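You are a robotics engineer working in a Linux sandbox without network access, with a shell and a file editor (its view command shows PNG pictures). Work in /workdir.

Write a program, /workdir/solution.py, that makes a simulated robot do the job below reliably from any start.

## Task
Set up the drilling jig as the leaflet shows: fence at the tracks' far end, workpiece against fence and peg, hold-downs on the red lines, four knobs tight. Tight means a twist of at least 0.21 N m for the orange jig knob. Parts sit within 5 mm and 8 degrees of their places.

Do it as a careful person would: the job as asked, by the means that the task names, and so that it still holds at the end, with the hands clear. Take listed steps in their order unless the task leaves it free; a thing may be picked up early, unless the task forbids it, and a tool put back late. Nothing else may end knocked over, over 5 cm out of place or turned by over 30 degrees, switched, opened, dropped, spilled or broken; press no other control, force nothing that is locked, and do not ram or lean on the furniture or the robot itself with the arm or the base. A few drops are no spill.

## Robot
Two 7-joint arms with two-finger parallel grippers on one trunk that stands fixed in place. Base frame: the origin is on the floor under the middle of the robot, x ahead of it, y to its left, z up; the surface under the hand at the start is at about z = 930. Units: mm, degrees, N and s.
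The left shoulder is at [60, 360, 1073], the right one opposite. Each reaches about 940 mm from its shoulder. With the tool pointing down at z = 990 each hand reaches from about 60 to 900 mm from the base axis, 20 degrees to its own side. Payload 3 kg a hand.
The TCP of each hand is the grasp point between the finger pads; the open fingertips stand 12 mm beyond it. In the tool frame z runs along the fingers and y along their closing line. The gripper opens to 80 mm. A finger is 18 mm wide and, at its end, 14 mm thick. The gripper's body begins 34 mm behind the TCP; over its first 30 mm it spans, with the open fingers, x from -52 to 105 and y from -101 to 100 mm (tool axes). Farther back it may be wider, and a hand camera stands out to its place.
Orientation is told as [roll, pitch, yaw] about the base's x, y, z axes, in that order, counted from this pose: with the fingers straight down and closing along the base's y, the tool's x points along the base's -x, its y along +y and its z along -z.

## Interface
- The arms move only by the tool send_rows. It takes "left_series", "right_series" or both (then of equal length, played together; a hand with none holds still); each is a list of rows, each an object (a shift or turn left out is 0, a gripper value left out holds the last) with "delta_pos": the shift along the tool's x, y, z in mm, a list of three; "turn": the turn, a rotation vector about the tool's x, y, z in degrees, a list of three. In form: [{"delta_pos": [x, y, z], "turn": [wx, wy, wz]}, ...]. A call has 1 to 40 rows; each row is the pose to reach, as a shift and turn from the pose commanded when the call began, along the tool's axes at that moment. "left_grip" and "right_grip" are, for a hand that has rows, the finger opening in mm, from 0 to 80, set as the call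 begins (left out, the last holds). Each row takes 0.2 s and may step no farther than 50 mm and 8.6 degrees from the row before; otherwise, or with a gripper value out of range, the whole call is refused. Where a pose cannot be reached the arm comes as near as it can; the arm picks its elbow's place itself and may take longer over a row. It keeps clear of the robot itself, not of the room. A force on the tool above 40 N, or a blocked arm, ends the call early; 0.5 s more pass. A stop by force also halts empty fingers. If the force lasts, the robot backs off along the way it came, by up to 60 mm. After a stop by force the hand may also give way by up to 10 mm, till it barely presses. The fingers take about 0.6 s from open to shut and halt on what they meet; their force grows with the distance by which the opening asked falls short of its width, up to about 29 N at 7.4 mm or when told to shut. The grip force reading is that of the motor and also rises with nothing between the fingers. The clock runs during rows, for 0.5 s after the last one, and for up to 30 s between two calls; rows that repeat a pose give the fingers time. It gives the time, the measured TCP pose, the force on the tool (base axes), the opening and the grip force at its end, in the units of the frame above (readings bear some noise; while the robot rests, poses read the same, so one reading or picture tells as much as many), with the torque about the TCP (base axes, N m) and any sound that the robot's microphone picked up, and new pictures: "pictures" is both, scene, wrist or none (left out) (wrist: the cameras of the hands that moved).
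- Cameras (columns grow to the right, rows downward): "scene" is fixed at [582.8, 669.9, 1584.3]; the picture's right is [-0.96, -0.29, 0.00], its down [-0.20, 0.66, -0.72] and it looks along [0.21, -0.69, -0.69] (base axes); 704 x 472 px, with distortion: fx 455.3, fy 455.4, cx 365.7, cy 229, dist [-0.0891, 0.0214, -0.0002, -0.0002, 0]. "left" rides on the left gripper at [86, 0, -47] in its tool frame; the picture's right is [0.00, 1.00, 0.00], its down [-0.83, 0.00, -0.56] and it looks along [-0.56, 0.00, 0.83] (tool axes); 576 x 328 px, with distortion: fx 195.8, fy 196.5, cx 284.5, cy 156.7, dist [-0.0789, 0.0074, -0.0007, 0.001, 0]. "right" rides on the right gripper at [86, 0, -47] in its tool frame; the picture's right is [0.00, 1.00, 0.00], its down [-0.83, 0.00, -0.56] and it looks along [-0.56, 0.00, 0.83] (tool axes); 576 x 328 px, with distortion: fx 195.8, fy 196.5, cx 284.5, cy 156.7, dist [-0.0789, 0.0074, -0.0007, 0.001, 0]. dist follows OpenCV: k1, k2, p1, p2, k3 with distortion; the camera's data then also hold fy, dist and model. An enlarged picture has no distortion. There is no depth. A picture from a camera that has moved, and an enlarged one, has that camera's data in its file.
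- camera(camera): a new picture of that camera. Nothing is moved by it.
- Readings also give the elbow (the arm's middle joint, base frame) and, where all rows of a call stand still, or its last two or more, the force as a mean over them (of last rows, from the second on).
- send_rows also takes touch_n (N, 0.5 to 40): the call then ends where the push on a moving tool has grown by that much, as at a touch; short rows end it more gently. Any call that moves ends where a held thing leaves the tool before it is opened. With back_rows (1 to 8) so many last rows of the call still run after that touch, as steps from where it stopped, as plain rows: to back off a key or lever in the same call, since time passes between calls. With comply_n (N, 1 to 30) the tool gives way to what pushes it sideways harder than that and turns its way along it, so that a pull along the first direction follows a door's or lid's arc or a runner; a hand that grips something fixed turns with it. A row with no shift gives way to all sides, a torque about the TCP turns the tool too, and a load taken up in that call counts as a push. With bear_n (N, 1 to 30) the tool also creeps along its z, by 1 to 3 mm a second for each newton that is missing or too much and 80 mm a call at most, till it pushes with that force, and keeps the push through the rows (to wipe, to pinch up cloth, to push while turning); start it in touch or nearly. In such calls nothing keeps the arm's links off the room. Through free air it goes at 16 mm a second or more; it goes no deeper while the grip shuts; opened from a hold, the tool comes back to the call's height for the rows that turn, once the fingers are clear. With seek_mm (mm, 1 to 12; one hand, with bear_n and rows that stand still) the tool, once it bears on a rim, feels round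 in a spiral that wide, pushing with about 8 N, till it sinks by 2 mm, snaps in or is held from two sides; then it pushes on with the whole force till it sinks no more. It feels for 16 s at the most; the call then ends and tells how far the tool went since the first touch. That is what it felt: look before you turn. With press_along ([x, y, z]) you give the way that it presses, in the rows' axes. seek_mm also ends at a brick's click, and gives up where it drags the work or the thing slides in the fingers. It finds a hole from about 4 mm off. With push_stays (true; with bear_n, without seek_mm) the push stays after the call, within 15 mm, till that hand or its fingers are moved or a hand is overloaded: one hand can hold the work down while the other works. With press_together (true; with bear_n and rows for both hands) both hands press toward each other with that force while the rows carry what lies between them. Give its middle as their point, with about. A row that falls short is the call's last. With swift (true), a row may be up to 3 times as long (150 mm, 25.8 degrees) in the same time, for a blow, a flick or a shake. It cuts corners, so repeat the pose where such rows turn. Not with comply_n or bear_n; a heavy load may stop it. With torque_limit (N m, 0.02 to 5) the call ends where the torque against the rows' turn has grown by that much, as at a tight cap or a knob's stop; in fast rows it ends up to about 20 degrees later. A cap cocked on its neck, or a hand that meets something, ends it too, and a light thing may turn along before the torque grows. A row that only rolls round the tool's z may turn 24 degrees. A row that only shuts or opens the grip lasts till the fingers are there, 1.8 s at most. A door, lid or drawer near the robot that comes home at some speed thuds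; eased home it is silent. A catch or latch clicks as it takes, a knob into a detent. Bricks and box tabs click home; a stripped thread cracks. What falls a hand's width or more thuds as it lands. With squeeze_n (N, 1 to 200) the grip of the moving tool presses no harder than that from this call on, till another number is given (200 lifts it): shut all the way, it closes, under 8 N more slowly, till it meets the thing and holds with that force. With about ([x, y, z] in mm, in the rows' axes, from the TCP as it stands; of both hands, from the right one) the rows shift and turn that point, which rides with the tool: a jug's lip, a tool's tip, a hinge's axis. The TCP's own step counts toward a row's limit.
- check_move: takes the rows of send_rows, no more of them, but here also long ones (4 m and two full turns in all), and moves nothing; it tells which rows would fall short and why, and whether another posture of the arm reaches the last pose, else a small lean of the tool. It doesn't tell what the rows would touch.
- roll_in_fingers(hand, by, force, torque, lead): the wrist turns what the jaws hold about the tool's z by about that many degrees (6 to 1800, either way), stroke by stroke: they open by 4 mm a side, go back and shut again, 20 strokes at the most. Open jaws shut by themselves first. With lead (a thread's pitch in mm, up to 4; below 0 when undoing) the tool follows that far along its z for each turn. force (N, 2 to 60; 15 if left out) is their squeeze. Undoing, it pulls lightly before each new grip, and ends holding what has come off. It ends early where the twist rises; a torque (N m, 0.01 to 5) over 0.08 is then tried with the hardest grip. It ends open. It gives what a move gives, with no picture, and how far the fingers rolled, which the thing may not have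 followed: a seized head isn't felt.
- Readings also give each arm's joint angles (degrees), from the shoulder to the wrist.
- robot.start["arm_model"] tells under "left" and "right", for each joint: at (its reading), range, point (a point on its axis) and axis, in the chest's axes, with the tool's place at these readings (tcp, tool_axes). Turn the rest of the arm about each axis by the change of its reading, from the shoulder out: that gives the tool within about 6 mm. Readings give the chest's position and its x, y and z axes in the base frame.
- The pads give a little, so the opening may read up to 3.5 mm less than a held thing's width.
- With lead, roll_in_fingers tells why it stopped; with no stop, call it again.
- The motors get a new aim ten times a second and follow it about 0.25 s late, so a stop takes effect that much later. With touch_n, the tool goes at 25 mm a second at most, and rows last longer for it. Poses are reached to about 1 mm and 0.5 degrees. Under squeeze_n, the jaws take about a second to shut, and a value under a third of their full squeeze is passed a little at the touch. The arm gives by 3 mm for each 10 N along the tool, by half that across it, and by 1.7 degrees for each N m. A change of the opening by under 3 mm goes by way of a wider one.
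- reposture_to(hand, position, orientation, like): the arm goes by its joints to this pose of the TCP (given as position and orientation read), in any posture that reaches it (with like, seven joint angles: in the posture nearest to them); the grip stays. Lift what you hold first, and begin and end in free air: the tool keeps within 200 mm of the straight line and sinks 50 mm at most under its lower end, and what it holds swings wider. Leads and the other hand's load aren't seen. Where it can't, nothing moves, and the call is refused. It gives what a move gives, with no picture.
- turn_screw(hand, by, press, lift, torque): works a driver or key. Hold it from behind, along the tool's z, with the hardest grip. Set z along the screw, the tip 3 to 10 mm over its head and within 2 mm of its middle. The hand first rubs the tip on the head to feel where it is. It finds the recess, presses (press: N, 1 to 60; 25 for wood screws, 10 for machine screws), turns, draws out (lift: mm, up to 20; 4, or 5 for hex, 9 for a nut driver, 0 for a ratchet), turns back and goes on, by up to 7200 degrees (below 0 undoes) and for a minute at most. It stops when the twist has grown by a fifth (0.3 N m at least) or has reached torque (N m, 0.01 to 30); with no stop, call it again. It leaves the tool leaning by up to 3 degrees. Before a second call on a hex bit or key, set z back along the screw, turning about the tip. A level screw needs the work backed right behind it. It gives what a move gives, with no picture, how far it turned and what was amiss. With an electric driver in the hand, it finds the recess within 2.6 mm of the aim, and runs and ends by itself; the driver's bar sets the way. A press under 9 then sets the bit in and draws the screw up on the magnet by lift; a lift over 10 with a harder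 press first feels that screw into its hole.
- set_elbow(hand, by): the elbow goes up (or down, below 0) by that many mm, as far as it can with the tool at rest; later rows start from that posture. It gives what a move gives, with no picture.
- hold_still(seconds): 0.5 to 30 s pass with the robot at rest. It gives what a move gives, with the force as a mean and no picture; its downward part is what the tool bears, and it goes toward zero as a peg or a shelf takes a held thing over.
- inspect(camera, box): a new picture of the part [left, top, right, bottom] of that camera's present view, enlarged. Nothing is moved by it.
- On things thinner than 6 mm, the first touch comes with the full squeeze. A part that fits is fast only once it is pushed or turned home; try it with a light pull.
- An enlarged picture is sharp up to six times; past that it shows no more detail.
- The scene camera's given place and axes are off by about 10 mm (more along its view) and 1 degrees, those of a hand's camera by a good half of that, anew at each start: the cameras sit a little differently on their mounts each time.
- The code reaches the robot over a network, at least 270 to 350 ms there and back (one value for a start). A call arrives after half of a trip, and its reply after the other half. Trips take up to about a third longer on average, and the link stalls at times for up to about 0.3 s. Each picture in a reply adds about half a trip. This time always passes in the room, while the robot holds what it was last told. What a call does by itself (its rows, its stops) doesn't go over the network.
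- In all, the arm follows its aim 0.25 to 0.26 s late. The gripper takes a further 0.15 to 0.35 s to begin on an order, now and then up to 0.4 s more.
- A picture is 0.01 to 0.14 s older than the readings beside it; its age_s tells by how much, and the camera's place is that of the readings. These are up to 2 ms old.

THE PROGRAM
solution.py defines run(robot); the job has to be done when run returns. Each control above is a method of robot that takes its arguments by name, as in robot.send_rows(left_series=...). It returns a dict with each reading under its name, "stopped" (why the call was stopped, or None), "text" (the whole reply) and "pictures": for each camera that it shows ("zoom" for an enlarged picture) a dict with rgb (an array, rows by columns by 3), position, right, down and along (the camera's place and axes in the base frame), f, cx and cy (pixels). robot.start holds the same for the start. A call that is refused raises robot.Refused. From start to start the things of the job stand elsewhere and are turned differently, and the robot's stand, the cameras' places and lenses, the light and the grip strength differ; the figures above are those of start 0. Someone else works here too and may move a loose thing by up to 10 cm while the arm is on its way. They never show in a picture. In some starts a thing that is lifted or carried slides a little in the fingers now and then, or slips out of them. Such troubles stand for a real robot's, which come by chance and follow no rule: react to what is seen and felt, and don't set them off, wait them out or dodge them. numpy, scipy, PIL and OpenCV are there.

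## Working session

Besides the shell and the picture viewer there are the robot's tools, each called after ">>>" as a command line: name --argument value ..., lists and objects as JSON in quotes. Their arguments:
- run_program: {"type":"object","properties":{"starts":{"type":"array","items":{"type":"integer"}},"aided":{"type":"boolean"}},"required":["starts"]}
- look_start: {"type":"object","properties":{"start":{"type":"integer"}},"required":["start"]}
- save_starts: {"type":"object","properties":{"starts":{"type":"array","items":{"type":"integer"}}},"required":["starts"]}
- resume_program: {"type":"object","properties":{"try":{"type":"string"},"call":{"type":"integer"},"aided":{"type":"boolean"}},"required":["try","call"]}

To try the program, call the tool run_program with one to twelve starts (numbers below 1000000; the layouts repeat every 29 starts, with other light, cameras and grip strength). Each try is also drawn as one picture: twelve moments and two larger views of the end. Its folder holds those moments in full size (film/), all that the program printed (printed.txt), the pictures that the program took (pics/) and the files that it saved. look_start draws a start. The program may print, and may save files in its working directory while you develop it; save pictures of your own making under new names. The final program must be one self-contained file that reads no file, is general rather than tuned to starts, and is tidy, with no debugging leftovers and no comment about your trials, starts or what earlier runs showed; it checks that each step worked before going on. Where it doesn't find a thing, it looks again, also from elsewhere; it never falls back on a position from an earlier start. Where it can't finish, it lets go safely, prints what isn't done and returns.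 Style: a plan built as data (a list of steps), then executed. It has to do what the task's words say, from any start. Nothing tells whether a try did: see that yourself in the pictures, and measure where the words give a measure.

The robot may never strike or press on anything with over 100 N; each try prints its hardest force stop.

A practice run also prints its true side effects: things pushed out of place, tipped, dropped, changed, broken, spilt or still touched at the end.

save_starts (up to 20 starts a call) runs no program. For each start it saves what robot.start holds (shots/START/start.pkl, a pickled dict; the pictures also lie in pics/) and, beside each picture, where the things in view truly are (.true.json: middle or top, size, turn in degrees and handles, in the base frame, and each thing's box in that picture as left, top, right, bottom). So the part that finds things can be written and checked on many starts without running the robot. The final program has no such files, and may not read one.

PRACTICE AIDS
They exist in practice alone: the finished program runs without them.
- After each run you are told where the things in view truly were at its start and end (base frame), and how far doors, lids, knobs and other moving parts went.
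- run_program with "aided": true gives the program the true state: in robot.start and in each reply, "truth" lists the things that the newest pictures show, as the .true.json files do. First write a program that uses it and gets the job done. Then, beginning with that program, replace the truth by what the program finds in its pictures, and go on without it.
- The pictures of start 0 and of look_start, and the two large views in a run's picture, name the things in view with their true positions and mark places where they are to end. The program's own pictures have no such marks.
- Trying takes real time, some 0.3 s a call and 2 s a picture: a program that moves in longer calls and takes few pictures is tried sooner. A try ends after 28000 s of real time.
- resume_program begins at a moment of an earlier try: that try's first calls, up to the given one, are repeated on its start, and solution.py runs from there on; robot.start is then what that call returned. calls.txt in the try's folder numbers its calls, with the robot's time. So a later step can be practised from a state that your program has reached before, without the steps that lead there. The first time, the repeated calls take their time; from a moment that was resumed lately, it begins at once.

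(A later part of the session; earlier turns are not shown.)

```bash
cd /workdir; cat src/i_jobs.py src/j_run.py
```

```text
# ---------------------------------------------------------------- the jobs

class Job:
    """How one kind of part goes into the jig: where to, how it is seated, and what finishes it."""
    rise = 0    # how high over its seat the part comes in
    touch = 4   # the push at which lowering stops

    def __init__(self, cell, step):
        self.cell, self.step = cell, step

    @property
    def thing(self):
        return self.cell.fitted[self.step.name]

    @property
    def target(self):
        return self.cell.table @ shift(self.step.place) @ turn(self.step.yaw * Z)

    @property
    def way(self):
        """The direction of the tracks."""
        return self.cell.table[:3, 0]

    @property
    def error(self):
        """How far the part's foot is from its place, in the table's axes."""
        return place_of(inverse(self.cell.table) @ self.thing.pose) - self.step.place

    def do(self):
        if self.step.name not in self.cell.fitted and self.cell.missing(self.step.kind):
            self.look_in_place()
        if self.step.name not in self.cell.fitted:
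            for thing in self.cell.loose(*set(KINDS) - {self.step.kind}):
                if self.cell.on_table(thing):
                    set_aside(self.cell, thing)
            self.aim()
            self.bring_in(*self.choose())
        self.finish()

    def look_in_place(self):
        """A part that can't be found may be in its place already."""
        self.cell.things.append(Thing(self.step.kind, self.target, [], 0))
        self.adopt(self.cell.things[-1])
        with contextlib.suppress(Trouble):
            self.check()

    def aim(self):
        """Measure what the part goes onto."""
        for name in self.step.over:
            self.cell.measure(self.cell.fitted[name])
        if not self.step.over:
            self.cell.refit_table(self.cell.view_of(place_of(self.goals()[0]) * (1, 1, 0) + self.cell.table[2, 3] * Z, 200))

    def choose(self):
        """The loose part to bring in and the first move for it: one that is in the way, else the easiest."""
        def rank(thing):
            direct = moves(self.cell, thing, self.seats, 0)
            return not self.cell.on_table(thing, 85), direct[0].cost if direct else np.inf

        for _ in range(4):
            for thing in sorted(self.cell.loose(self.step.kind), key=rank):
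                for move in moves(self.cell, thing, self.seats, 3)[:1]:
                    return thing, move
            if not any(self.free(thing) for thing in self.cell.loose(self.step.kind)):
                break
        raise Trouble(f'there is no {self.step.kind} that can be taken')

    def free(self, thing):
        """Make room round a thing, or else at its goal; False if there is nothing to be done."""
        cell, place = self.cell, place_of(self.goals()[0])
        if not can_be_taken(cell, thing, cell.ground(thing)):
            if not cell.relocate(thing) or can_be_taken(cell, thing, cell.ground(thing)) or make_room(cell, thing):
                return True
            place = thing.middle
        spans = {other: np.linalg.norm(other.middle - place) for other in cell.loose(*KINDS) if other is not thing}
        return any(set_aside(cell, other) for other in sorted(spans, key=spans.get) if spans[other] < 140)

    def bring_in(self, thing, move):
        """Take a part and seat it in the jig, with new grips on the way where needed."""
        cell = self.cell
        for _ in range(6):
            move = take(cell, thing, self.seats, 3, move)
            if not comes_up(move.hand):
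                release(cell, move.hand)
                if np.linalg.norm((place_of(thing.pose) - place_of(self.target))[:2]) > 6:
                    raise Trouble(f'the {thing.kind} does not come up')
                return self.adopt(thing)
            if move.final:
                return self.put_in(thing, move)
            set_down(cell, move.hand, move.goal)
            move = next(iter(moves(cell, thing, self.seats, 3)), move)
        raise Trouble(f'the {thing.kind} does not come to lie as needed')

    def put_in(self, thing, move):
        """Seat the load and let go. If it slips out right there, it may have fallen into place."""
        hand = move.hand
        try:
            self.seat(hand, move.goal)
        except Trouble:
            if hand.gap > 3 or np.linalg.norm(place_of(hand.at @ hand.held) - place_of(move.goal)) > self.rise + 30:
                raise
        release(self.cell, hand)
        self.adopt(thing)

    def adopt(self, thing):
        """Count a thing as in the jig, where it stands upright and at its place's height."""
        x, y, z = place_of(thing.pose)
        thing.pose = shift(x, y, self.seat_height(z)) @ turn(heading(thing.pose[:, 0]) * Z)
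        self.cell.fitted[self.step.name] = thing

    def seat_height(self, felt):
        return self.target[2, 3]

    def check(self):
        if not self.cell.measure(self.thing):
            self.cell.forget(self.thing)
            raise Trouble('it is not where it was put')

    def over_bolts(self):
        """The target, moved to where its bolts really stand."""
        tips = np.array([place_of(self.cell.fitted[name].pose) for name in self.step.over])
        yaw = (heading(tips[-1] - tips[0]) - heading(self.target[:, 1]) + 90) % 180 - 90 if len(tips) > 1 else 0
        return shift((tips.mean(0) - place_of(self.target)) * (1, 1, 0)) @ self.target @ turn(yaw * Z)

    def goals(self):
        return [self.over_bolts() @ turn(yaw * Z) for yaw in (0, 180)]

    def efforts(self, ground, poses):
        grips = handling(self.step.kind)
        return np.where(grips.final, grips.efforts(self.cell.hands.values(), ground, poses, self.rise), np.inf)

    def seats(self, ground):
        return self.goals(), self.efforts(ground, self.goals())

    def seat(self, hand, goal):
        """Slip the part over its bolts, and take them along the tracks if they stand off their places."""
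        slip_over(self.cell, hand, goal, self.rise, self.touch)
        ahead = (place_of(self.target) - place_of(hand.at @ hand.held)) @ self.way
        if self.step.over and abs(ahead) > 1.5:
            hand.slide(shift(ahead * self.way) @ hand.aim, .5, touch_n=4)

    def finish(self):
        self.check()
        askew = (heading(self.thing.pose[:, 0]) - heading(self.target[:, 0]) + 90) % 180 - 90
        if np.linalg.norm(self.error[:2]) > 3.5 or (abs(askew) > 5 and self.step.over):
            self.cell.fitted.pop(self.step.name)
            raise Trouble('it sits off its place')


class PegJob(Job):
    rise, touch = PEG_DEPTH + 3, 6

    def goals(self):
        ends = np.eye(4), turn(180 * X, about=KINDS['peg'].shape.middle)
        return [self.target @ turn(yaw * Z) @ end for yaw in range(0, 360, 30) for end in ends]


class BoltJob(Job):
    """The head is fed into the track's open end, let go, and pushed along."""
    rise = 10
    OUTSIDE, INSIDE = TRACK_ENTRY - BOLT_HEAD - 5, -90

    def goals(self):
        entry = self.cell.table @ shift(self.OUTSIDE, self.step.place[1], TRACK_FLOOR + 2.5)
        return [entry @ turn(yaw * Z) for yaw in (0, 180)]

    def seats(self, ground):
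        goals = self.goals()
        inside = [shift((self.INSIDE - self.OUTSIDE) * self.way - 2.5 * Z) @ goal for goal in goals]
        blocked = ground.above(apply(goals[0], KINDS['bolt'].shape.corners), 2).min() < 1
        return goals, np.maximum(self.efforts(ground, goals), self.efforts(ground, inside)) + (np.inf if blocked else 0)

    def seat(self, hand, goal):
        for nudge in (0, 0, 1.2, -1.2, 2.4, -2.4):
            line_up(self.cell, hand, shift(nudge * np.cross(Z, self.way)) @ goal)
            outside = hand.aim
            hand.slide(shift((self.INSIDE - self.OUTSIDE) * self.way) @ outside, 1.5, touch_n=6)
            if (place_of(hand.at) - place_of(outside)) @ self.way > 2 * BOLT_HEAD + 3:
                lower(hand, 2.5, 2)
                return
            hand.slide(outside, 3)
        raise Trouble('the bolt does not enter the track')

    def check(self):
        """Measure the bolt; if it isn't where it should be, look along the whole track."""
        if self.cell.measure(self.thing):
            return
        for x in range(-90, int(self.step.place[0]) + 30, 60):
            self.thing.pose = self.cell.table @ shift(x, *self.step.place[1:])
            if self.cell.measure(self.thing, 33):
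                return
        self.cell.forget(self.thing)
        raise Trouble('it is not in the track')

    def finish(self):
        for _ in range(5):
            self.check()
            ahead = -self.error[0]
            if abs(ahead) < 1.5:
                return
            way = np.sign(ahead) * self.way
            point = place_of(self.thing.pose) - 3.9 * way - TRACK_FLOOR * Z
            push(self.cell, self.thing, point, way, abs(ahead), self.step.place[0] == FAR_END, (0, 180))
        raise Trouble('the bolt does not slide to its place')


class FenceJob(Job):
    rise, touch = BOLT_LENGTH + TRACK_FLOOR + 4, 2.5


class WorkJob(Job):
    """Set down with room for the fingers, then pushed against the fence and the peg."""
    rise = 4
    HALF = np.array([28, 65])

    def goals(self):
        return [self.target @ shift(-34, -3, 0) @ turn(yaw * Z) for yaw in (0, 180)]

    def finish(self):
        way, aside = self.target[:3, :2].T
        felt = set()    # the stops that it was felt to meet, where a wider gap in the picture is let pass
        for _ in range(7):
            self.check()
            corners = apply(inverse(self.target) @ self.thing.pose, self.thing.shape.corners)
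            fence = apply(inverse(self.target), place_of(self.cell.fitted[self.step.against].pose)[None])[0, 0] - 25
            (x, y, _), low = corners.mean(0), corners.min(0)
            to_peg = -self.HALF[1] - low[1]
            if to_peg < -2.5 + ('peg' not in felt):
                felt.clear()
                self.push((x, y + self.HALF[1]), -aside, 3 - to_peg, False)
            elif fence - 2 * self.HALF[0] - low[0] > (3 if 'fence' in felt else 1):
                felt |= {'fence'} if self.push((x - self.HALF[0], y), way, fence - self.HALF[0] - x) else set()
            elif to_peg > (2 if 'peg' in felt else .6):
                felt = {'peg'} if self.push((x + 6, low[1]), aside, to_peg) else set()
            else:
                return
        raise Trouble('the workpiece does not lie against fence and peg')

    def push(self, point, way, travel, to_stop=True):
        return push(self.cell, self.thing, apply(self.target, np.array([(*point, 0)]))[0], way, travel, to_stop)


class HoldDownJob(Job):
    rise = BOLT_LENGTH + TRACK_FLOOR - 20 + 4

    def goals(self):
        return [self.over_bolts()]


class KnobJob(Job):
    """Started on its bolt by the hand that brings it, then turned down stroke by stroke."""
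    rise = 10
    THREAD = BOLT_LENGTH + TRACK_FLOOR - CLAMP_HEIGHT   # how far the bolt stands out
    TIGHT = .45                                         # N m while turning; about half of that stays
    STROKES = {240: 0, 180: 1, 120: 3, 60: 9}           # degrees, and what the slower turning costs
    is_down = False

    def goals(self):
        return [self.over_bolts() @ turn(-yaw * Z) for yaw in range(0, 360, 15)]

    def turning(self, efforts, stroke):
        """The efforts of turning clockwise by stroke degrees from each goal."""
        return np.max([np.roll(efforts, -k, 0) for k in range(stroke // 15 + 1)], 0)

    def seats(self, ground):
        return self.goals(), self.turning(self.efforts(ground, self.goals()), 90)

    def seat_height(self, felt):
        return self.target[2, 3] + np.clip(felt - self.target[2, 3], 0, self.THREAD)

    def seat(self, hand, goal):
        """Set the knob on the bolt's tip, turn it, and pull to feel that the thread has taken."""
        self.is_down = False
        for nudge in NUDGES:
            line_up(self.cell, hand, shift(self.rise * Z) @ goal, nudge)
            lower(hand, 4, 2.5)
            wind(hand, place_of(hand.at @ hand.held), 90, 8, PITCH)
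            low = hand.aim
            if not comes_up(hand, 3.5):
                hand.slide(low, 2)
                return
        raise Trouble('the knob does not take on the thread')

    def best_stroke(self):
        """The hand, its pose on the knob, the stroke's length, and how far into the stroke that pose lies."""
        cell, grips, hands = self.cell, handling('knob'), list(self.cell.hands.values())
        seated = shift((self.target[2, 3] - self.thing.pose[2, 3]) * Z) @ self.thing.pose
        efforts = grips.efforts(hands, cell.ground(self.thing), [seated @ turn(-yaw * Z) for yaw in range(0, 360, 15)], 12, PLAY)
        efforts += np.where(grips.final, grips.costs, np.inf)
        options = list(itertools.product(self.STROKES, range(0, 60, 15)))
        costs = np.array([self.turning(efforts, stroke)[-into // 15] + self.STROKES[stroke] for stroke, into in options])
        costs += [cell.wariness(hand, self.thing.pose @ grips.tools) for hand in hands]
        if not np.isfinite(costs.min()):
            raise Trouble('there is no room to turn the knob')
        option, hand, grip = np.unravel_index(costs.argmin(), costs.shape)
        return hands[hand], self.thing.pose @ grips.tools[grip], *options[option]

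    def finish(self):
        """Turn the knob down; if it has wandered along the track meanwhile, ease it and bring it back; then tighten it."""
        for allowed in (1.5, 1.5, 2, 3, 4.5):
            self.check()
            ahead = -self.error[0]
            hand, tool, stroke, into = self.best_stroke()
            self.cell.last_grip = hand, tool
            self.cell.go(hand, hand.within_reach(shift(HOVER * Z) @ tool), Strokes.OPEN)
            strokes = Strokes(hand, self.thing, self.target[2, 3], tool, stroke, into)
            try:
                if self.is_down and abs(ahead) < allowed:
                    return self.tighten(strokes)
                if self.is_down:
                    strokes.turn(-75)
                if abs(ahead) > 1:
                    strokes.draw(ahead * self.way)
                self.turn_down(strokes)
            finally:
                hand.set_fingers(Strokes.OPEN)
        raise Trouble('the knob does not stay in its place')

    def turn_down(self, strokes):
        """Turn till the knob resists, which it must do at its seat and not before."""
        self.is_down = False
        if not strokes.turn(2700, torque_limit=.15):
            self.cell.forget(self.thing)
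            raise Trouble('the knob is not on its thread')
        if self.error[2] > 3:
            raise Trouble('the knob is stiff before it is down')
        self.thing.pose = shift(-self.error[2] * Z) @ self.thing.pose
        self.is_down = True

    def tighten(self, strokes):
        """Turn on in small steps till the twist is high enough, or so high that the knob's lobes spread the fingers."""
        hand, twists, gaps = strokes.hand, [], []
        for _ in range(20):
            strokes.turn(6, 3)
            twists.append(hand.moment[2])
            gaps.append(hand.gap)
            if len(twists) > 2 and np.mean(twists[-3:]) > self.TIGHT * (.6 if hand.gap > min(gaps) + .7 else 1):
                return
        self.is_down = False
        raise Trouble('the knob does not get tight')


class ClearJob(Job):
    """What lies behind the table is fetched before the fence and its knobs would shut it in."""

    def do(self):
        cell = self.cell
        row = [step.job(cell, step) for step in PLAN if step.place[0] == FAR_END]
        built = [(KINDS[job.step.kind].shape, job.target) for job in row]
        for thing in cell.loose('bolt', 'knob', 'hold'):
            if not can_be_taken(cell, thing, Ground(cell.base, [(TABLE, cell.table), *built])):
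                set_aside(cell, thing)


class TableJob(Job):
    """Where the fence's place is out of reach, the table is drawn nearer by its peg, and put back later."""
    GIVE = 7    # how far the arm and the peg give before the table slides

    def is_needed(self):
        if any(self.step.place):
            fence = FenceJob(self.cell, next(step for step in PLAN if step.kind == 'fence'))
            self.cell.table_drawn |= not np.isfinite(fence.seats(self.cell.ground())[1]).any()
        return self.cell.table_drawn

    def do(self):
        cell, peg = self.cell, self.cell.fitted[self.step.against]
        wanted = apply(cell.board[1], np.array([(*PEG_HOLE, 0)]) + self.step.place)[0]
        for _ in range(4 * self.is_needed()):
            cell.measure(peg)
            offset = (wanted - place_of(peg.pose)) * (1, 1, 0)
            if np.linalg.norm(offset) < self.GIVE:
                return
            goal = shift(offset) @ peg.pose
            strains = np.array([[hand.strain(goal @ handling('peg').tools) for hand in cell.hands.values()]])
            move = first_possible(cell, moves(cell, peg, lambda ground: ([goal], strains), 0))
            hand = move.hand
            pick(cell, peg, move)
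            hand.load = None
            try:
                hand.slide(shift(offset + self.GIVE * unit(offset)) @ hand.aim, 3, touch_n=34)
            finally:
                hand.set_fingers(move.width + PLAY)
                cell.move_table(shift((place_of(hand.at) - place_of(hand.source)) * (1, 1, 0)) @ cell.table)
            cell.find_table()


# ---------------------------------------------------------------- the plan

@dataclass
class Step:
    name: str
    job: type
    kind: str
    place: tuple        # the part's foot in the table's frame
    yaw: float = 0
    over: tuple = ()    # the bolts that it goes over
    against: str = ''


PLAN = [
    Step('parts behind the table', ClearJob, 'table', (0, 0, 0)),
    Step('stop peg', PegJob, 'peg', (*PEG_HOLE, -PEG_DEPTH)),
    Step('left fence bolt', BoltJob, 'bolt', (FAR_END, TRACK_Y, TRACK_FLOOR)),
    Step('right fence bolt', BoltJob, 'bolt', (FAR_END, -TRACK_Y, TRACK_FLOOR)),
    Step('table within reach', TableJob, 'table', (-50, 0, 0), against='stop peg'),
    Step('parts still behind the table', ClearJob, 'table', (0, 0, 0)),
    Step('fence', FenceJob, 'fence', (FAR_END, 0, 0), over=('left fence bolt', 'right fence bolt')),
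    Step('right fence knob', KnobJob, 'knob', (FAR_END, -TRACK_Y, CLAMP_HEIGHT), over=('right fence bolt',)),
    Step('left fence knob', KnobJob, 'knob', (FAR_END, TRACK_Y, CLAMP_HEIGHT), over=('left fence bolt',)),
    Step('table back in its place', TableJob, 'table', (0, 0, 0), against='stop peg'),
    Step('left clamp bolt', BoltJob, 'bolt', (RED_LINE, TRACK_Y, TRACK_FLOOR)),
    Step('right clamp bolt', BoltJob, 'bolt', (RED_LINE, -TRACK_Y, TRACK_FLOOR)),
    Step('workpiece', WorkJob, 'work', (32.5, .3, 0), against='fence'),
    Step('left hold-down', HoldDownJob, 'hold', (RED_LINE, TRACK_Y, 0), -90, over=('left clamp bolt',)),
    Step('right hold-down', HoldDownJob, 'hold', (RED_LINE, -TRACK_Y, 0), 90, over=('right clamp bolt',)),
    Step('right clamp knob', KnobJob, 'knob', (RED_LINE, -TRACK_Y, CLAMP_HEIGHT), over=('right clamp bolt',)),
    Step('left clamp knob', KnobJob, 'knob', (RED_LINE, TRACK_Y, CLAMP_HEIGHT), over=('left clamp bolt',))]
ATTEMPTS = 8


def empty_hands(cell):
    for hand in cell.hands.values():
        if hand.load and hand.gap > 3:
            try:
                put_back(cell, hand)
            except Trouble as trouble:
                print(f'putting back: {trouble}')
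        if hand.load:
            hand.load.pose = shift((place_of(hand.source) + place_of(hand.at)) / 2)
            cell.forget(hand.load)
            hand.load = None


def park(cell):
    for hand in cell.hands.values():
        hand.travel(cell.ground(), hand.rest)


def recover(cell, thorough):
    """Empty the hands and look for what has gone missing; if that didn't help, start the arms and the table afresh."""
    empty_hands(cell)
    if thorough:
        park(cell)
        for hand in cell.hands.values():
            hand.swing(cell.ground(), hand.rest)
        cell.find_table()
    cell.survey([kind for kind in KINDS if cell.missing(kind)], cell.last_lost)


def persist(cell, name, action):
    """Do something till it works."""
    cell.failed_grips.clear()
    for attempt in range(ATTEMPTS):
        cell.last_grip = None
        try:
            if attempt and cell.calibrated:
                recover(cell, attempt % 2 == 0)
            return action()
        except (Trouble, cell.refusal) as trouble:
            print(f'{name}: {trouble}')
            if cell.last_grip:
                cell.failed_grips.append(cell.last_grip)
    raise Trouble(f'{name} failed {ATTEMPTS} times')


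def run(robot):
    cell, undone = Cell(robot), list(PLAN)
    try:
        persist(cell, 'calibration', cell.calibrate_cameras)
        persist(cell, 'survey', cell.survey)
        while undone:
            persist(cell, undone[0].name, undone[0].job(cell, undone[0]).do)
            undone.pop(0)
    except Trouble as trouble:
        print(f'giving up: {trouble}')
    for tidy in (empty_hands, park):
        try:
            tidy(cell)
        except (Trouble, robot.Refused) as trouble:
            print(f'at the end: {trouble}')
    print('not done: ' + ', '.join(step.name for step in undone) if undone else 'the jig is set up')
```

```bash
cd /workdir/dev; cat t14.py; cat rp.py; cat hooks.py; cat tails/steps.py; cat sm.sh; cat lg.sh; cat fin.py; cat build.py
```

```text
"""plan offline: all steps with ideal placement"""
import rp,sys,time
from rp import *
def desc(m,cell):
    return f"{m.hand.name[0]}{m.cost:.0f} L{lean_of(m.start@m.grip):.0f}>{lean_of(m.goal@m.grip):.0f}"+('' if m.final else f" stage(T{np.degrees(np.arccos(np.clip(m.goal[2,2],-1,1))):.0f})")
def fake_push(cell, thing, point, way, travel, to_stop=False, twists=(0,90,180,270)):
    r=pusher(cell,thing,point,way,travel,twists)
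    o.append(f'push({travel:.0f} h{heading(way):.0f} '+(f'{r[0].name[0]} L{lean_of(r[1]):.0f})' if r else 'NOROOM)'))
    if r: thing.pose=shift(travel*way)@thing.pose
    else: raise Trouble('no room')
    return True
rp.push=fake_push
def fake_take(cell,thing,seats,regrips,guess):
    o.append(f'ASIDE {thing.kind} '+desc(guess,cell)); guess.hand.load=thing; return guess
rp.take=fake_take; rp.comes_up=lambda *a:True
def fake_down(cell,hand,goal): hand.load.pose=goal; hand.load=None
rp.set_down=fake_down
Cell.relocate=lambda *a,**k:True; Cell.measure=lambda *a,**k:True
for n in sys.argv[1:]:
    r,cell=use(n,'state0'); r.quiet=True; out=[]; t0=time.time()
    for step in PLAN:
        job=step.job(cell,step); o=[]
        if step.job is ClearJob:
            job.do(); o and out.append('clear: '+', '.join(o)); continue
        if step.kind=='table':
            if job.is_needed():
                peg=cell.fitted['stop peg']; off=(apply(cell.board[1], np.array([(*PEG_HOLE, 0)]) + step.place)[0]-place_of(peg.pose))*(1,1,0); goal=shift(off)@peg.pose
                strains = np.array([[hand.strain(goal @ handling('peg').tools) for hand in cell.hands.values()]])
                m=moves(cell,peg,lambda g:([goal],strains),0); out.append('table: '+(desc(m[0],cell) if m else 'FAIL'))
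                cell.move_table(shift(off)@turn(7*Z*-np.sign(off[0]),place_of(peg.pose))@cell.table)
            continue
        try:
            thing,m=job.choose()
            for k in range(6):
                o.append(desc(m,cell)); thing.pose=m.goal
                if m.final: break
                m=moves(cell,thing,job.seats,3)[0]
            job.adopt(thing)
            if step.kind=='bolt': thing.pose=cell.table@shift(-90,*step.place[1:])
            if step.kind=='knob': thing.pose=shift(6.3*Z)@thing.pose; h,t,s,_=job.best_stroke(); o.append(f'turn {h.name[0]}{s} L{lean_of(t):.0f}')
            else: job.finish()
        except (Trouble,IndexError) as e:
            o.append('FAIL '+str(e)); thing=cell.fitted.get(step.name) or (cell.loose(step.kind) or [Thing(step.kind,None,[],1)])[0]
        thing.pose=job.target; cell.fitted[step.name]=thing
        out.append(step.kind[:2]+':'+','.join(o))
    print(n,round(time.time()-t0),'|'.join(out).replace(' L0>0','').replace(' L0',''),flush=True)
"""Offline access to a recorded run."""
import sys,glob,pickle,os,numpy as np
from PIL import Image
src=''.join(open(f).read() for f in sorted(glob.glob('/workdir/src/[a-z]_*.py')))+open('/workdir/dev/hooks.py').read()
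open('/workdir/dev/_all.py','w').write(src)
exec(compile(src,'/workdir/dev/_all.py','exec'))
class Run:
    class Refused(Exception): pass
    def __init__(s,name):
        s.dir=f'/workdir/runs/{name}'; f=open(s.dir+'/replies.pkl','rb'); s.calls=[]
        while True:
            try: s.calls.append(pickle.load(f))
            except EOFError: break
        s.start=s.calls[0][2]; s.n0=s.start.get('n0',0); z=sorted(glob.glob(s.dir+'/pics/*_zoom.png'),key=lambda f:int(os.path.basename(f).split('_')[0]))
        ins=[i for i,c in enumerate(s.calls) if c[0]=='inspect' and not isinstance(c[2],str)]
        s.files=dict(zip(ins,z)) if not s.n0 else dict(zip(ins[::-1],z[::-1])); s.n=s.n0; s.clock=0; s.truth=[]; s.quiet=False
    def reply(s,n):
        i=n-s.n0; name,k,r=s.calls[i]
        if i in s.files: r=dict(r,pictures=dict(zoom=dict(r['pictures']['zoom'],rgb=np.array(Image.open(s.files[i]).convert('RGB')))))
        return name,k,r
    def rgb(s,n): return s.reply(n)[2]['pictures']['zoom']['rgb']
    def truth_at(s,n):
        for i in range(n-s.n0,-1,-1):
            r=s.calls[i][2]
            if isinstance(r,dict) and 'truth' in r: return r['truth']['things'] if isinstance(r['truth'],dict) else r['truth']
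        return []
    def view(s,n,cell):
        name,k,r=s.reply(n); h=[h for h in cell.hands.values() if h.name==k['camera']][0]
        for i in range(n-s.n0,-1,-1):
            if isinstance(s.calls[i][2],dict) and h.name+'_position' in s.calls[i][2]: h.read(s.calls[i][2]); break
        v=View(r['pictures']['zoom'],h); v.n=n; v.rgb=r['pictures']['zoom']['rgb']; v.box=k['box']; s.truth=s.truth_at(n); return v
    def say(s,*a):
        if not s.quiet: print(f'[{s.n}]',*a)
    def __getattr__(s,name):
        if name.startswith('__'): raise AttributeError(name)
        def call(**k):
            s.n+=1; nm,kk,r=s.reply(s.n); assert nm==name,(s.n,nm,name)
            if isinstance(r,str): raise s.Refused(r)
            s.truth=s.truth_at(s.n); return r
        return call
def use(name,state=None):
    global R
    R=Run(name)
    if state is None: return R
    cell,R.n=restore(R,f'{R.dir}/{state}.pkl'); return R,cell
def draw(v,items,k=1,others=(),text=''):
    im=cv2.resize((v.light-12).astype(np.uint8),None,fx=k,fy=k,interpolation=cv2.INTER_CUBIC)
    for sh,p in items:
        o=v.outline(sh,p,others)
        for u,w,t in zip(o.pixels,o.weight,o.tones): cv2.circle(im,tuple((((u+.5)*k-.5)*16).round().astype(int).tolist()),16,(0,255,0) if t else (255,255,0),-1,cv2.LINE_AA,4)
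    cv2.putText(im,text,(4,16),0,.55,(255,0,255),2)
    return im
def mont(ims,cols,out='/workdir/pics/a.png',k=1):
    ims=[cv2.resize(i,None,fx=k,fy=k,interpolation=cv2.INTER_AREA) if k!=1 else i for i in ims]
    w=max(i.shape[1] for i in ims); h=max(i.shape[0] for i in ims); M=np.zeros((h*((len(ims)+cols-1)//cols),w*cols,3),np.uint8)
    for j,i in enumerate(ims): M[j//cols*h:j//cols*h+i.shape[0],j%cols*w:j%cols*w+i.shape[1]]=i if i.ndim==3 else i[...,None]
    Image.fromarray(M).save(out)
if __name__=='__main__':
    r=Run(sys.argv[1]); ims=[]
    for n in sys.argv[3:]:
        im=r.rgb(int(n)).copy(); cv2.putText(im,n,(4,16),0,.6,(255,0,255),2); ims.append(im)
    mont(ims,int(sys.argv[2]),k=1 if int(sys.argv[2])<3 else .8)


# ---- DEV HOOKS
import pickle, time, traceback, copy, os
np.set_printoptions(precision=2, suppress=True, linewidth=200)
NM={'stop peg':'peg','walnut jig fence':'fence','cherry workpiece':'work','hold-down arm':'hold','track bolt':'bolt','orange jig knob':'knob','drill table':'table'}
LIMIT = 2400
class Rec:
    """Records the calls."""
    def __init__(s, robot, n=0):
        s.robot, s.start, s.Refused, s.n, s.clock, s.truth = robot, robot.start, robot.Refused, n, 0, []
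        s.f = open('replies.pkl', 'wb'); pickle.dump(('start', {}, robot.start), s.f); s.log = open('log.txt', 'w'); s.t0=time.time()
    def say(s, *a):
        print(f'[{s.n} {s.clock:.0f}s]', *a, file=s.log, flush=True)
    def __getattr__(s, name):
        if name.startswith('__'): raise AttributeError(name)
        def call(**k):
            if s.clock > LIMIT: raise RuntimeError('dev time limit')
            try: r = getattr(s.robot, name)(**k)
            except s.Refused as e:
                s.say('REFUSED', name, e); pickle.dump((name, k, str(e)), s.f); s.n += 1; raise
            s.n += 1; s.clock = r.get('clock', s.clock); s.last = r
            if 'truth' in r: s.truth = r['truth']['things'] if isinstance(r['truth'], dict) else r['truth']
            q = dict(r); q['pictures'] = {c: {**p, 'rgb': None} for c, p in r.get('pictures', {}).items()}
            pickle.dump((name, k, q), s.f); s.f.flush()
            if name == 'send_rows':
                h = 'left' if 'left_series' in k else 'right'
                o = {a: b for a, b in k.items() if 'series' not in a}
                s.say(' ', h[0], len(k[h + '_series']), o or '', r[h + '_position'], r[h + '_orientation'], 'F', r[h + '_force'], 'M', r[h + '_moment'], 'g', r[h + '_finger_gap'], 'q', [round(v) for v in r[h+'_joint angles']], (r['stopped'] or '').replace('the force on the tool changed by as much as was asked','TOUCH').split('; the commanded')[0][:170], r.get('sound', ''))
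            elif name in ('set_elbow', 'reposture_to'): s.say('  ', name, k['hand'], r[k['hand']+'_position'], r[k['hand']+'_elbow'], [round(v) for v in r[k['hand']+'_joint angles']], r['stopped'])
            elif name == 'check_move' and 'fall short' in r['text']: s.say('  check', r['text'][:200])
            return r
        return call
R = None
def err(kind, pose):
    c = apply(pose, KINDS[kind].shape.middle[None])[0] if kind != 'table' else place_of(pose) - 18 * Z
    t = [t for t in R.truth if NM.get(t['name']) == kind]
    out = f'{c.round(1)} yaw {heading(pose[:,0]):.1f} tilt {np.degrees(np.arccos(np.clip(pose[2,2],-1,1))):.1f}'
    if t:
        t = min(t, key=lambda t: np.linalg.norm(c - t['centre'])); out += f" ERR {(c - t['centre']).round(1)} true yaw {t['yaw']} tilt {t['tilt']}"
    return out
def hook(owner, name, after):
    f = getattr(owner, name) if owner else globals()[name]
    def g(*a, **k):
        r = f(*a, **k); after(r, *a, **k); return r
    if owner: setattr(owner, name, g)
    else: globals()[name] = g
_vi = View.__init__
def _view_init(s, picture, hand):
    _vi(s, picture, hand); s.n = R.n if R else 0
View.__init__ = _view_init
def _vstate(s):
    d = dict(s.__dict__); d['maps'] = {}; d['light'] = (s.light - 12).astype(np.uint8); d['colour'] = None; return d
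def _vset(s, d):
    s.__dict__.update(d); s.light = s.light.astype(np.float32) + 12; s.colour = np.log(s.light) @ OPPONENTS
def dump(cell, name):
    def vw(v): return dict(_vstate(v), hand=v.hand.side, gripper=None, gap=0)
    hands = {k: {a: b for a, b in h.__dict__.items() if a not in ('robot', 'load')} for k, h in cell.hands.items()}
    things = [(t.kind, t.pose, [vw(v) for v in t.views], t.score) for t in cell.things]
    fitted = {k: cell.things.index(t) for k, t in cell.fitted.items()}
    pickle.dump(dict(n=R.n, hands=hands, things=things, fitted=fitted, drawn=cell.table_drawn, table=cell.table, board=cell.board[1]), open(name, 'wb'))
def restore(robot, name):
    D = pickle.load(open(name, 'rb')); cell = Cell.__new__(Cell); cell.hands = {}
    for k, d in D['hands'].items():
        h = cell.hands[k] = Hand.__new__(Hand); h.__dict__.update(d); h.robot = robot; h.load = None
    def vw(d):
        v = View.__new__(View); _vset(v, d); v.hand = cell.hands[d['hand']]; v.gripper = gripper_shape(80); return v
    cell.things = [Thing(k, p, [vw(v) for v in vs], s) for k, p, vs, s in D['things']]
    cell.fitted = {k: cell.things[i] for k, i in D['fitted'].items()}
    cell.last_lost = cell.last_grip = None; cell.failed_grips = []; cell.refusal = robot.Refused; cell.calibrated = True; cell.table_drawn = D.get('drawn', False); cell.table = D['board']; cell.anchor_board(); cell.table = D['table']
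    return cell, D['n']
hook(None, 'locate', lambda r, kind, views, *a: R and R.say('locate', kind, [v.n for v in views], f'{r[1]:.2f}', r[0] is not None and err(kind, r[0])))
hook(Cell, 'find_table', lambda r, c: R.say('table', err('table', c.table)))
hook(Cell, 'feel_table', lambda r, c, h: R.say('felt', r))
hook(None, 'calibrate', lambda r, *a: R.say('calibrate', err('table', r[0]), np.array(r[1])))
hook(Cell, 'refit_table', lambda r, c, v: R.say('refit', v.n, err('table', c.table)))
hook(Cell, 'relocate', lambda r, c, t, *a, **k: R.say('relocate', r, t.kind, f'{t.score:.2f}', err(t.kind, t.pose)))
hook(Cell, 'measure', lambda r, c, t, *a: R.say('measure', r, t.kind, t.views and t.views[0].n, f'{t.score:.2f}', err(t.kind, t.pose), 'rel', place_of(inverse(c.table) @ t.pose)))
_cl = Cell.check_load
def _check_load(c, h):
    before = h.held; R.say('load before', h.load.kind, err(h.load.kind, h.at @ before)); r = _cl(c, h)
    R.say('load', h.load.kind, 'slid', difference(before, h.held), err(h.load.kind, h.at @ h.held)); return r
Cell.check_load = _check_load
hook(Cell, 'confirm', lambda r, c, t, h: R.say('confirm', t.kind, err(t.kind, t.pose)))
_pick = pick
def pick(cell, thing, m):
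    R.say('PICK', thing.kind, m.hand.name, f'cost {m.cost:.1f} lean {lean_of(m.start@m.grip):.0f}>{lean_of(m.goal@m.grip):.0f} final {m.final} tcp', place_of(m.grip)); _pick(cell, thing, m)
hook(None, 'lower', lambda r, *a: R.say('lower left', round(r, 2)))
hook(None, 'release', lambda r, *a: R.say('released'))
_push = push
def push(cell, thing, point, way, travel, *a):
    R.say('PUSH', thing.kind, way, round(travel, 1)); return _push(cell, thing, point, way, travel, *a)
hook(None, 'set_aside', lambda r, c, t: R.say('ASIDE', r, t.kind, t.middle))
hook(KnobJob, 'best_stroke', lambda r, j: R.say('STROKE', r[0].name, r[2:], 'lean', round(lean_of(r[1]))))
_ti = Trouble.__init__
def _tinit(s, *a):
    _ti(s, *a); R and R.say('TROUBLE', *a)
Trouble.__init__ = _tinit
FROM, FIRST, LAST, STATE = None, 0, 17, None
def run(robot):
    global R
    R = Rec(robot); done = []
    try:
        if FROM:
            cell, R.n = restore(R, f'/workdir/runs/{FROM}/state{FIRST if STATE is None else STATE}.pkl')
        else:
            cell = Cell(R); persist(cell, 'calibration', cell.calibrate_cameras); persist(cell, 'survey', cell.survey); dump(cell, 'state0.pkl')
        for k in range(FIRST, LAST):
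            R.say('=== STEP', k, PLAN[k].name)
            persist(cell, PLAN[k].name, PLAN[k].job(cell, PLAN[k]).do); dump(cell, f'state{k+1}.pkl'); done.append((k + 1, R.n))
        park(cell)
    except Exception:
        R.say(traceback.format_exc()); print(traceback.format_exc()[-250:])
    R.say('DONE', done); print(done[-1:], round(time.time()-R.t0))
#!/bin/bash
# summary of runs: step times and troubles
for r in "$@"; do for d in /workdir/runs/${r}*; do echo "== $(basename $d)"; grep -aE "STEP|TROUBLE|REFUSED|Error|DONE" $d/log.txt | sed -E 's/\[([0-9]+) ([0-9]+)s\] === STEP ([0-9]+).*/S\3@\1:\2/; s/ DONE.*/ END/; s/TROUBLE/!/; s/\(left hand\)|\(right hand\)//; s/; the commanded.*//; s/\(the readings.*//' | cut -c1-130 | tr '\n' ' '; echo; done; done
#!/bin/bash
# lg.sh RUN 'from pattern' [lines] [width]
sed -n "/$2/,\$p" /workdir/runs/$1/log.txt | sed 's/ M \[[^]]*\]//; s/ q \[[^]]*\]//; s/left_grip/g/; s/right_grip/g/; s/ (left hand)//; s/ (right hand)//; s/ true yaw / ty /' | grep -v "^\[[0-9]* [0-9]*s\]   [lr] 1  \[" | cut -c1-${4:-190} | head -${3:-60}
"""final places relative to the table, from the last truths of aided runs"""
import sys,glob,pickle,os,numpy as np
NM={'stop peg':'P','walnut jig fence':'F','cherry workpiece':'W','hold-down arm':'H','track bolt':'B','orange jig knob':'K','drill table':'T'}
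GO={'P':[(48,73.3)],'F':[(85.5,0)],'W':[(32.5,.3)],'H':[(20,91.1),(20,-91.1)],'K':[(85.5,100),(85.5,-100),(20,100),(20,-100)]}
for d in sorted(sum((glob.glob(f'/workdir/runs/{a}*') for a in sys.argv[1:]),[])):
    f=open(d+'/replies.pkl','rb'); T=[]
    while True:
        try: c=pickle.load(f)
        except EOFError: break
        if isinstance(c[2],dict) and 'truth' in c[2]: t=c[2]['truth']; T.append(t['things'] if isinstance(t,dict) else t)
    tab=[t for ts in T for t in ts if t['name']=='drill table']; t0,tab=tab[0],tab[-1]
    a=np.radians(tab['yaw']+90); Rm=np.array([[np.cos(a),np.sin(a)],[-np.sin(a),np.cos(a)]]); out=[]
    for k,gs in GO.items():
        for g in gs:
            best=None
            for ts in T[-60:]:
                for t in ts:
                    if NM.get(t['name'])==k:
                        e=Rm@(np.array(t['centre'][:2])-tab['centre'][:2])-g
                        if np.linalg.norm(e)<20: best=(e,t)
            out.append(k+('-' if best is None else f"({best[0][0]:.0f},{best[0][1]:.0f}"+(f" {(best[1]['yaw']-tab['yaw']+45)%90-45:.0f}°" if k in 'FWH' else f" z{best[1]['centre'][2]:.0f}")+')'))
    print(os.path.basename(d),'T',np.subtract(tab['centre'],t0['centre'])[:2],tab['yaw']+90,' '.join(out).replace('-0,','0,').replace(',-0 ',',0 ').replace(' z1021',''))
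import sys,glob
s=''.join(open(f).read() for f in sorted(glob.glob('/workdir/src/[a-z]_*.py')))
if len(sys.argv)>1:
    s+=open('/workdir/dev/hooks.py').read()+'\n'+open(f'/workdir/dev/tails/{sys.argv[1]}.py').read()
    for kv in sys.argv[2:]: s+='\n'+kv+'\n'
compile(s,'solution.py','exec'); open('/workdir/solution.py','w').write(s); print(len(s.splitlines()),'lines')
```

```bash
cd /workdir/dev; sed -i 's/^def desc/Hand.can_follow=lambda *a:True\ndef desc/' t14.py; (timeout 500 python3 t14.py 022_start51 022_start45 > /tmp/a.txt 2>&1 &) ; timeout 500 python3 t14.py 022_start56 022_start30 2>&1 | tail -20; sleep 15; cat /tmp/a.txt
```

```text
022_start56 88 clear: ASIDE bolt l15 L40>40|pe:l1 L10>10|bo:r0,push(175 h-0 l L10)|bo:l0,push(175 h-0 r L10)|table: l1 L10>10|fe:l7 L20>20|kn:r2 L10>10,turn r120 L20|kn:r13 stage(T0),l1 L10>10,turn l120 L10|table: l9 L10>10|bo:l0,push(110 h-0 l)|bo:l36 L51>50 stage(T0),r0,push(110 h-0 r)|wo:r2,push(34 h-0 l L10),push(3 h90 r L10)|ho:r15 L6>6 stage(T16),l2 L6>10|ho:r64 L30>60 stage(T90),r32 L50>56 stage(T16),r2 L6>10|kn:r16 stage(T0),r0,turn r240|kn:r32 L30>60 stage(T0),l1,turn l240
022_start30 66 pe:l2 L20>20|bo:l0,push(176 h0 l L10)|bo:l0,push(176 h0 r)|fe:r3 L10>10|kn:r0,turn r240|kn:r7 L30>30,turn l120 L20|bo:r0,push(110 h0 l)|bo:l52 L2>2 stage(T98),l35 L38>60 stage(T0),r0,push(110 h0 l L18)|wo:r4,push(34 h0 l),push(3 h90 r)|ho:r6 L28>10|ho:r2 L6>10|kn:r0,turn r240|kn:r62 L50>40 stage(T90),r29 L40>50 stage(T0),l0,turn l240
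022_start51 47 pe:l7 L30>30|bo:l0,push(175 h-0 l L10)|bo:l0,push(175 h-0 l L25)|table: l1 L10>10|fe:l2 L10>10|kn:r6 L30>30,turn r60 L20|kn:l2 L10>10,turn l240|table: l8|bo:l0,push(110 h-0 l)|bo:l0,push(110 h-0 l L10)|wo:l6 L10>10,push(34 h-0 l),push(3 h90 r L18)|ho:l12 L15>40|ho:r11 L14>30|kn:r2 L10>10,turn r120 L20|kn:r13 L10>10 stage(T0),l0,turn l240
022_start45 67 pe:l1 L10>10|bo:l0,push(176 h-0 l L10)|bo:l0,push(176 h-0 l L25)|table: l1 L10>10|fe:l2 L10>10|kn:r5 L30>30,turn r60 L20|kn:l5 L30>30,turn l240|table: l8|bo:l5 L30>30,push(110 h-0 l)|bo:l36 L51>50 stage(T0),l0,push(110 h-0 l L10)|wo:l2 L10>10,push(34 h-0 l),push(3 h90 r L18)|ho:r14 L8>6 stage(T16),l2 L6>10|ho:push(30 h-1 r L15),r26 L26>26 stage(T16),r3 L6>10|kn:r2 L10>10,turn r120 L20|kn:r13 L10>10 stage(T0),l0,turn l240
```

```bash
cd /workdir; python3 dev/build.py steps "LIMIT=3300"
```

```text
2191 lines
```

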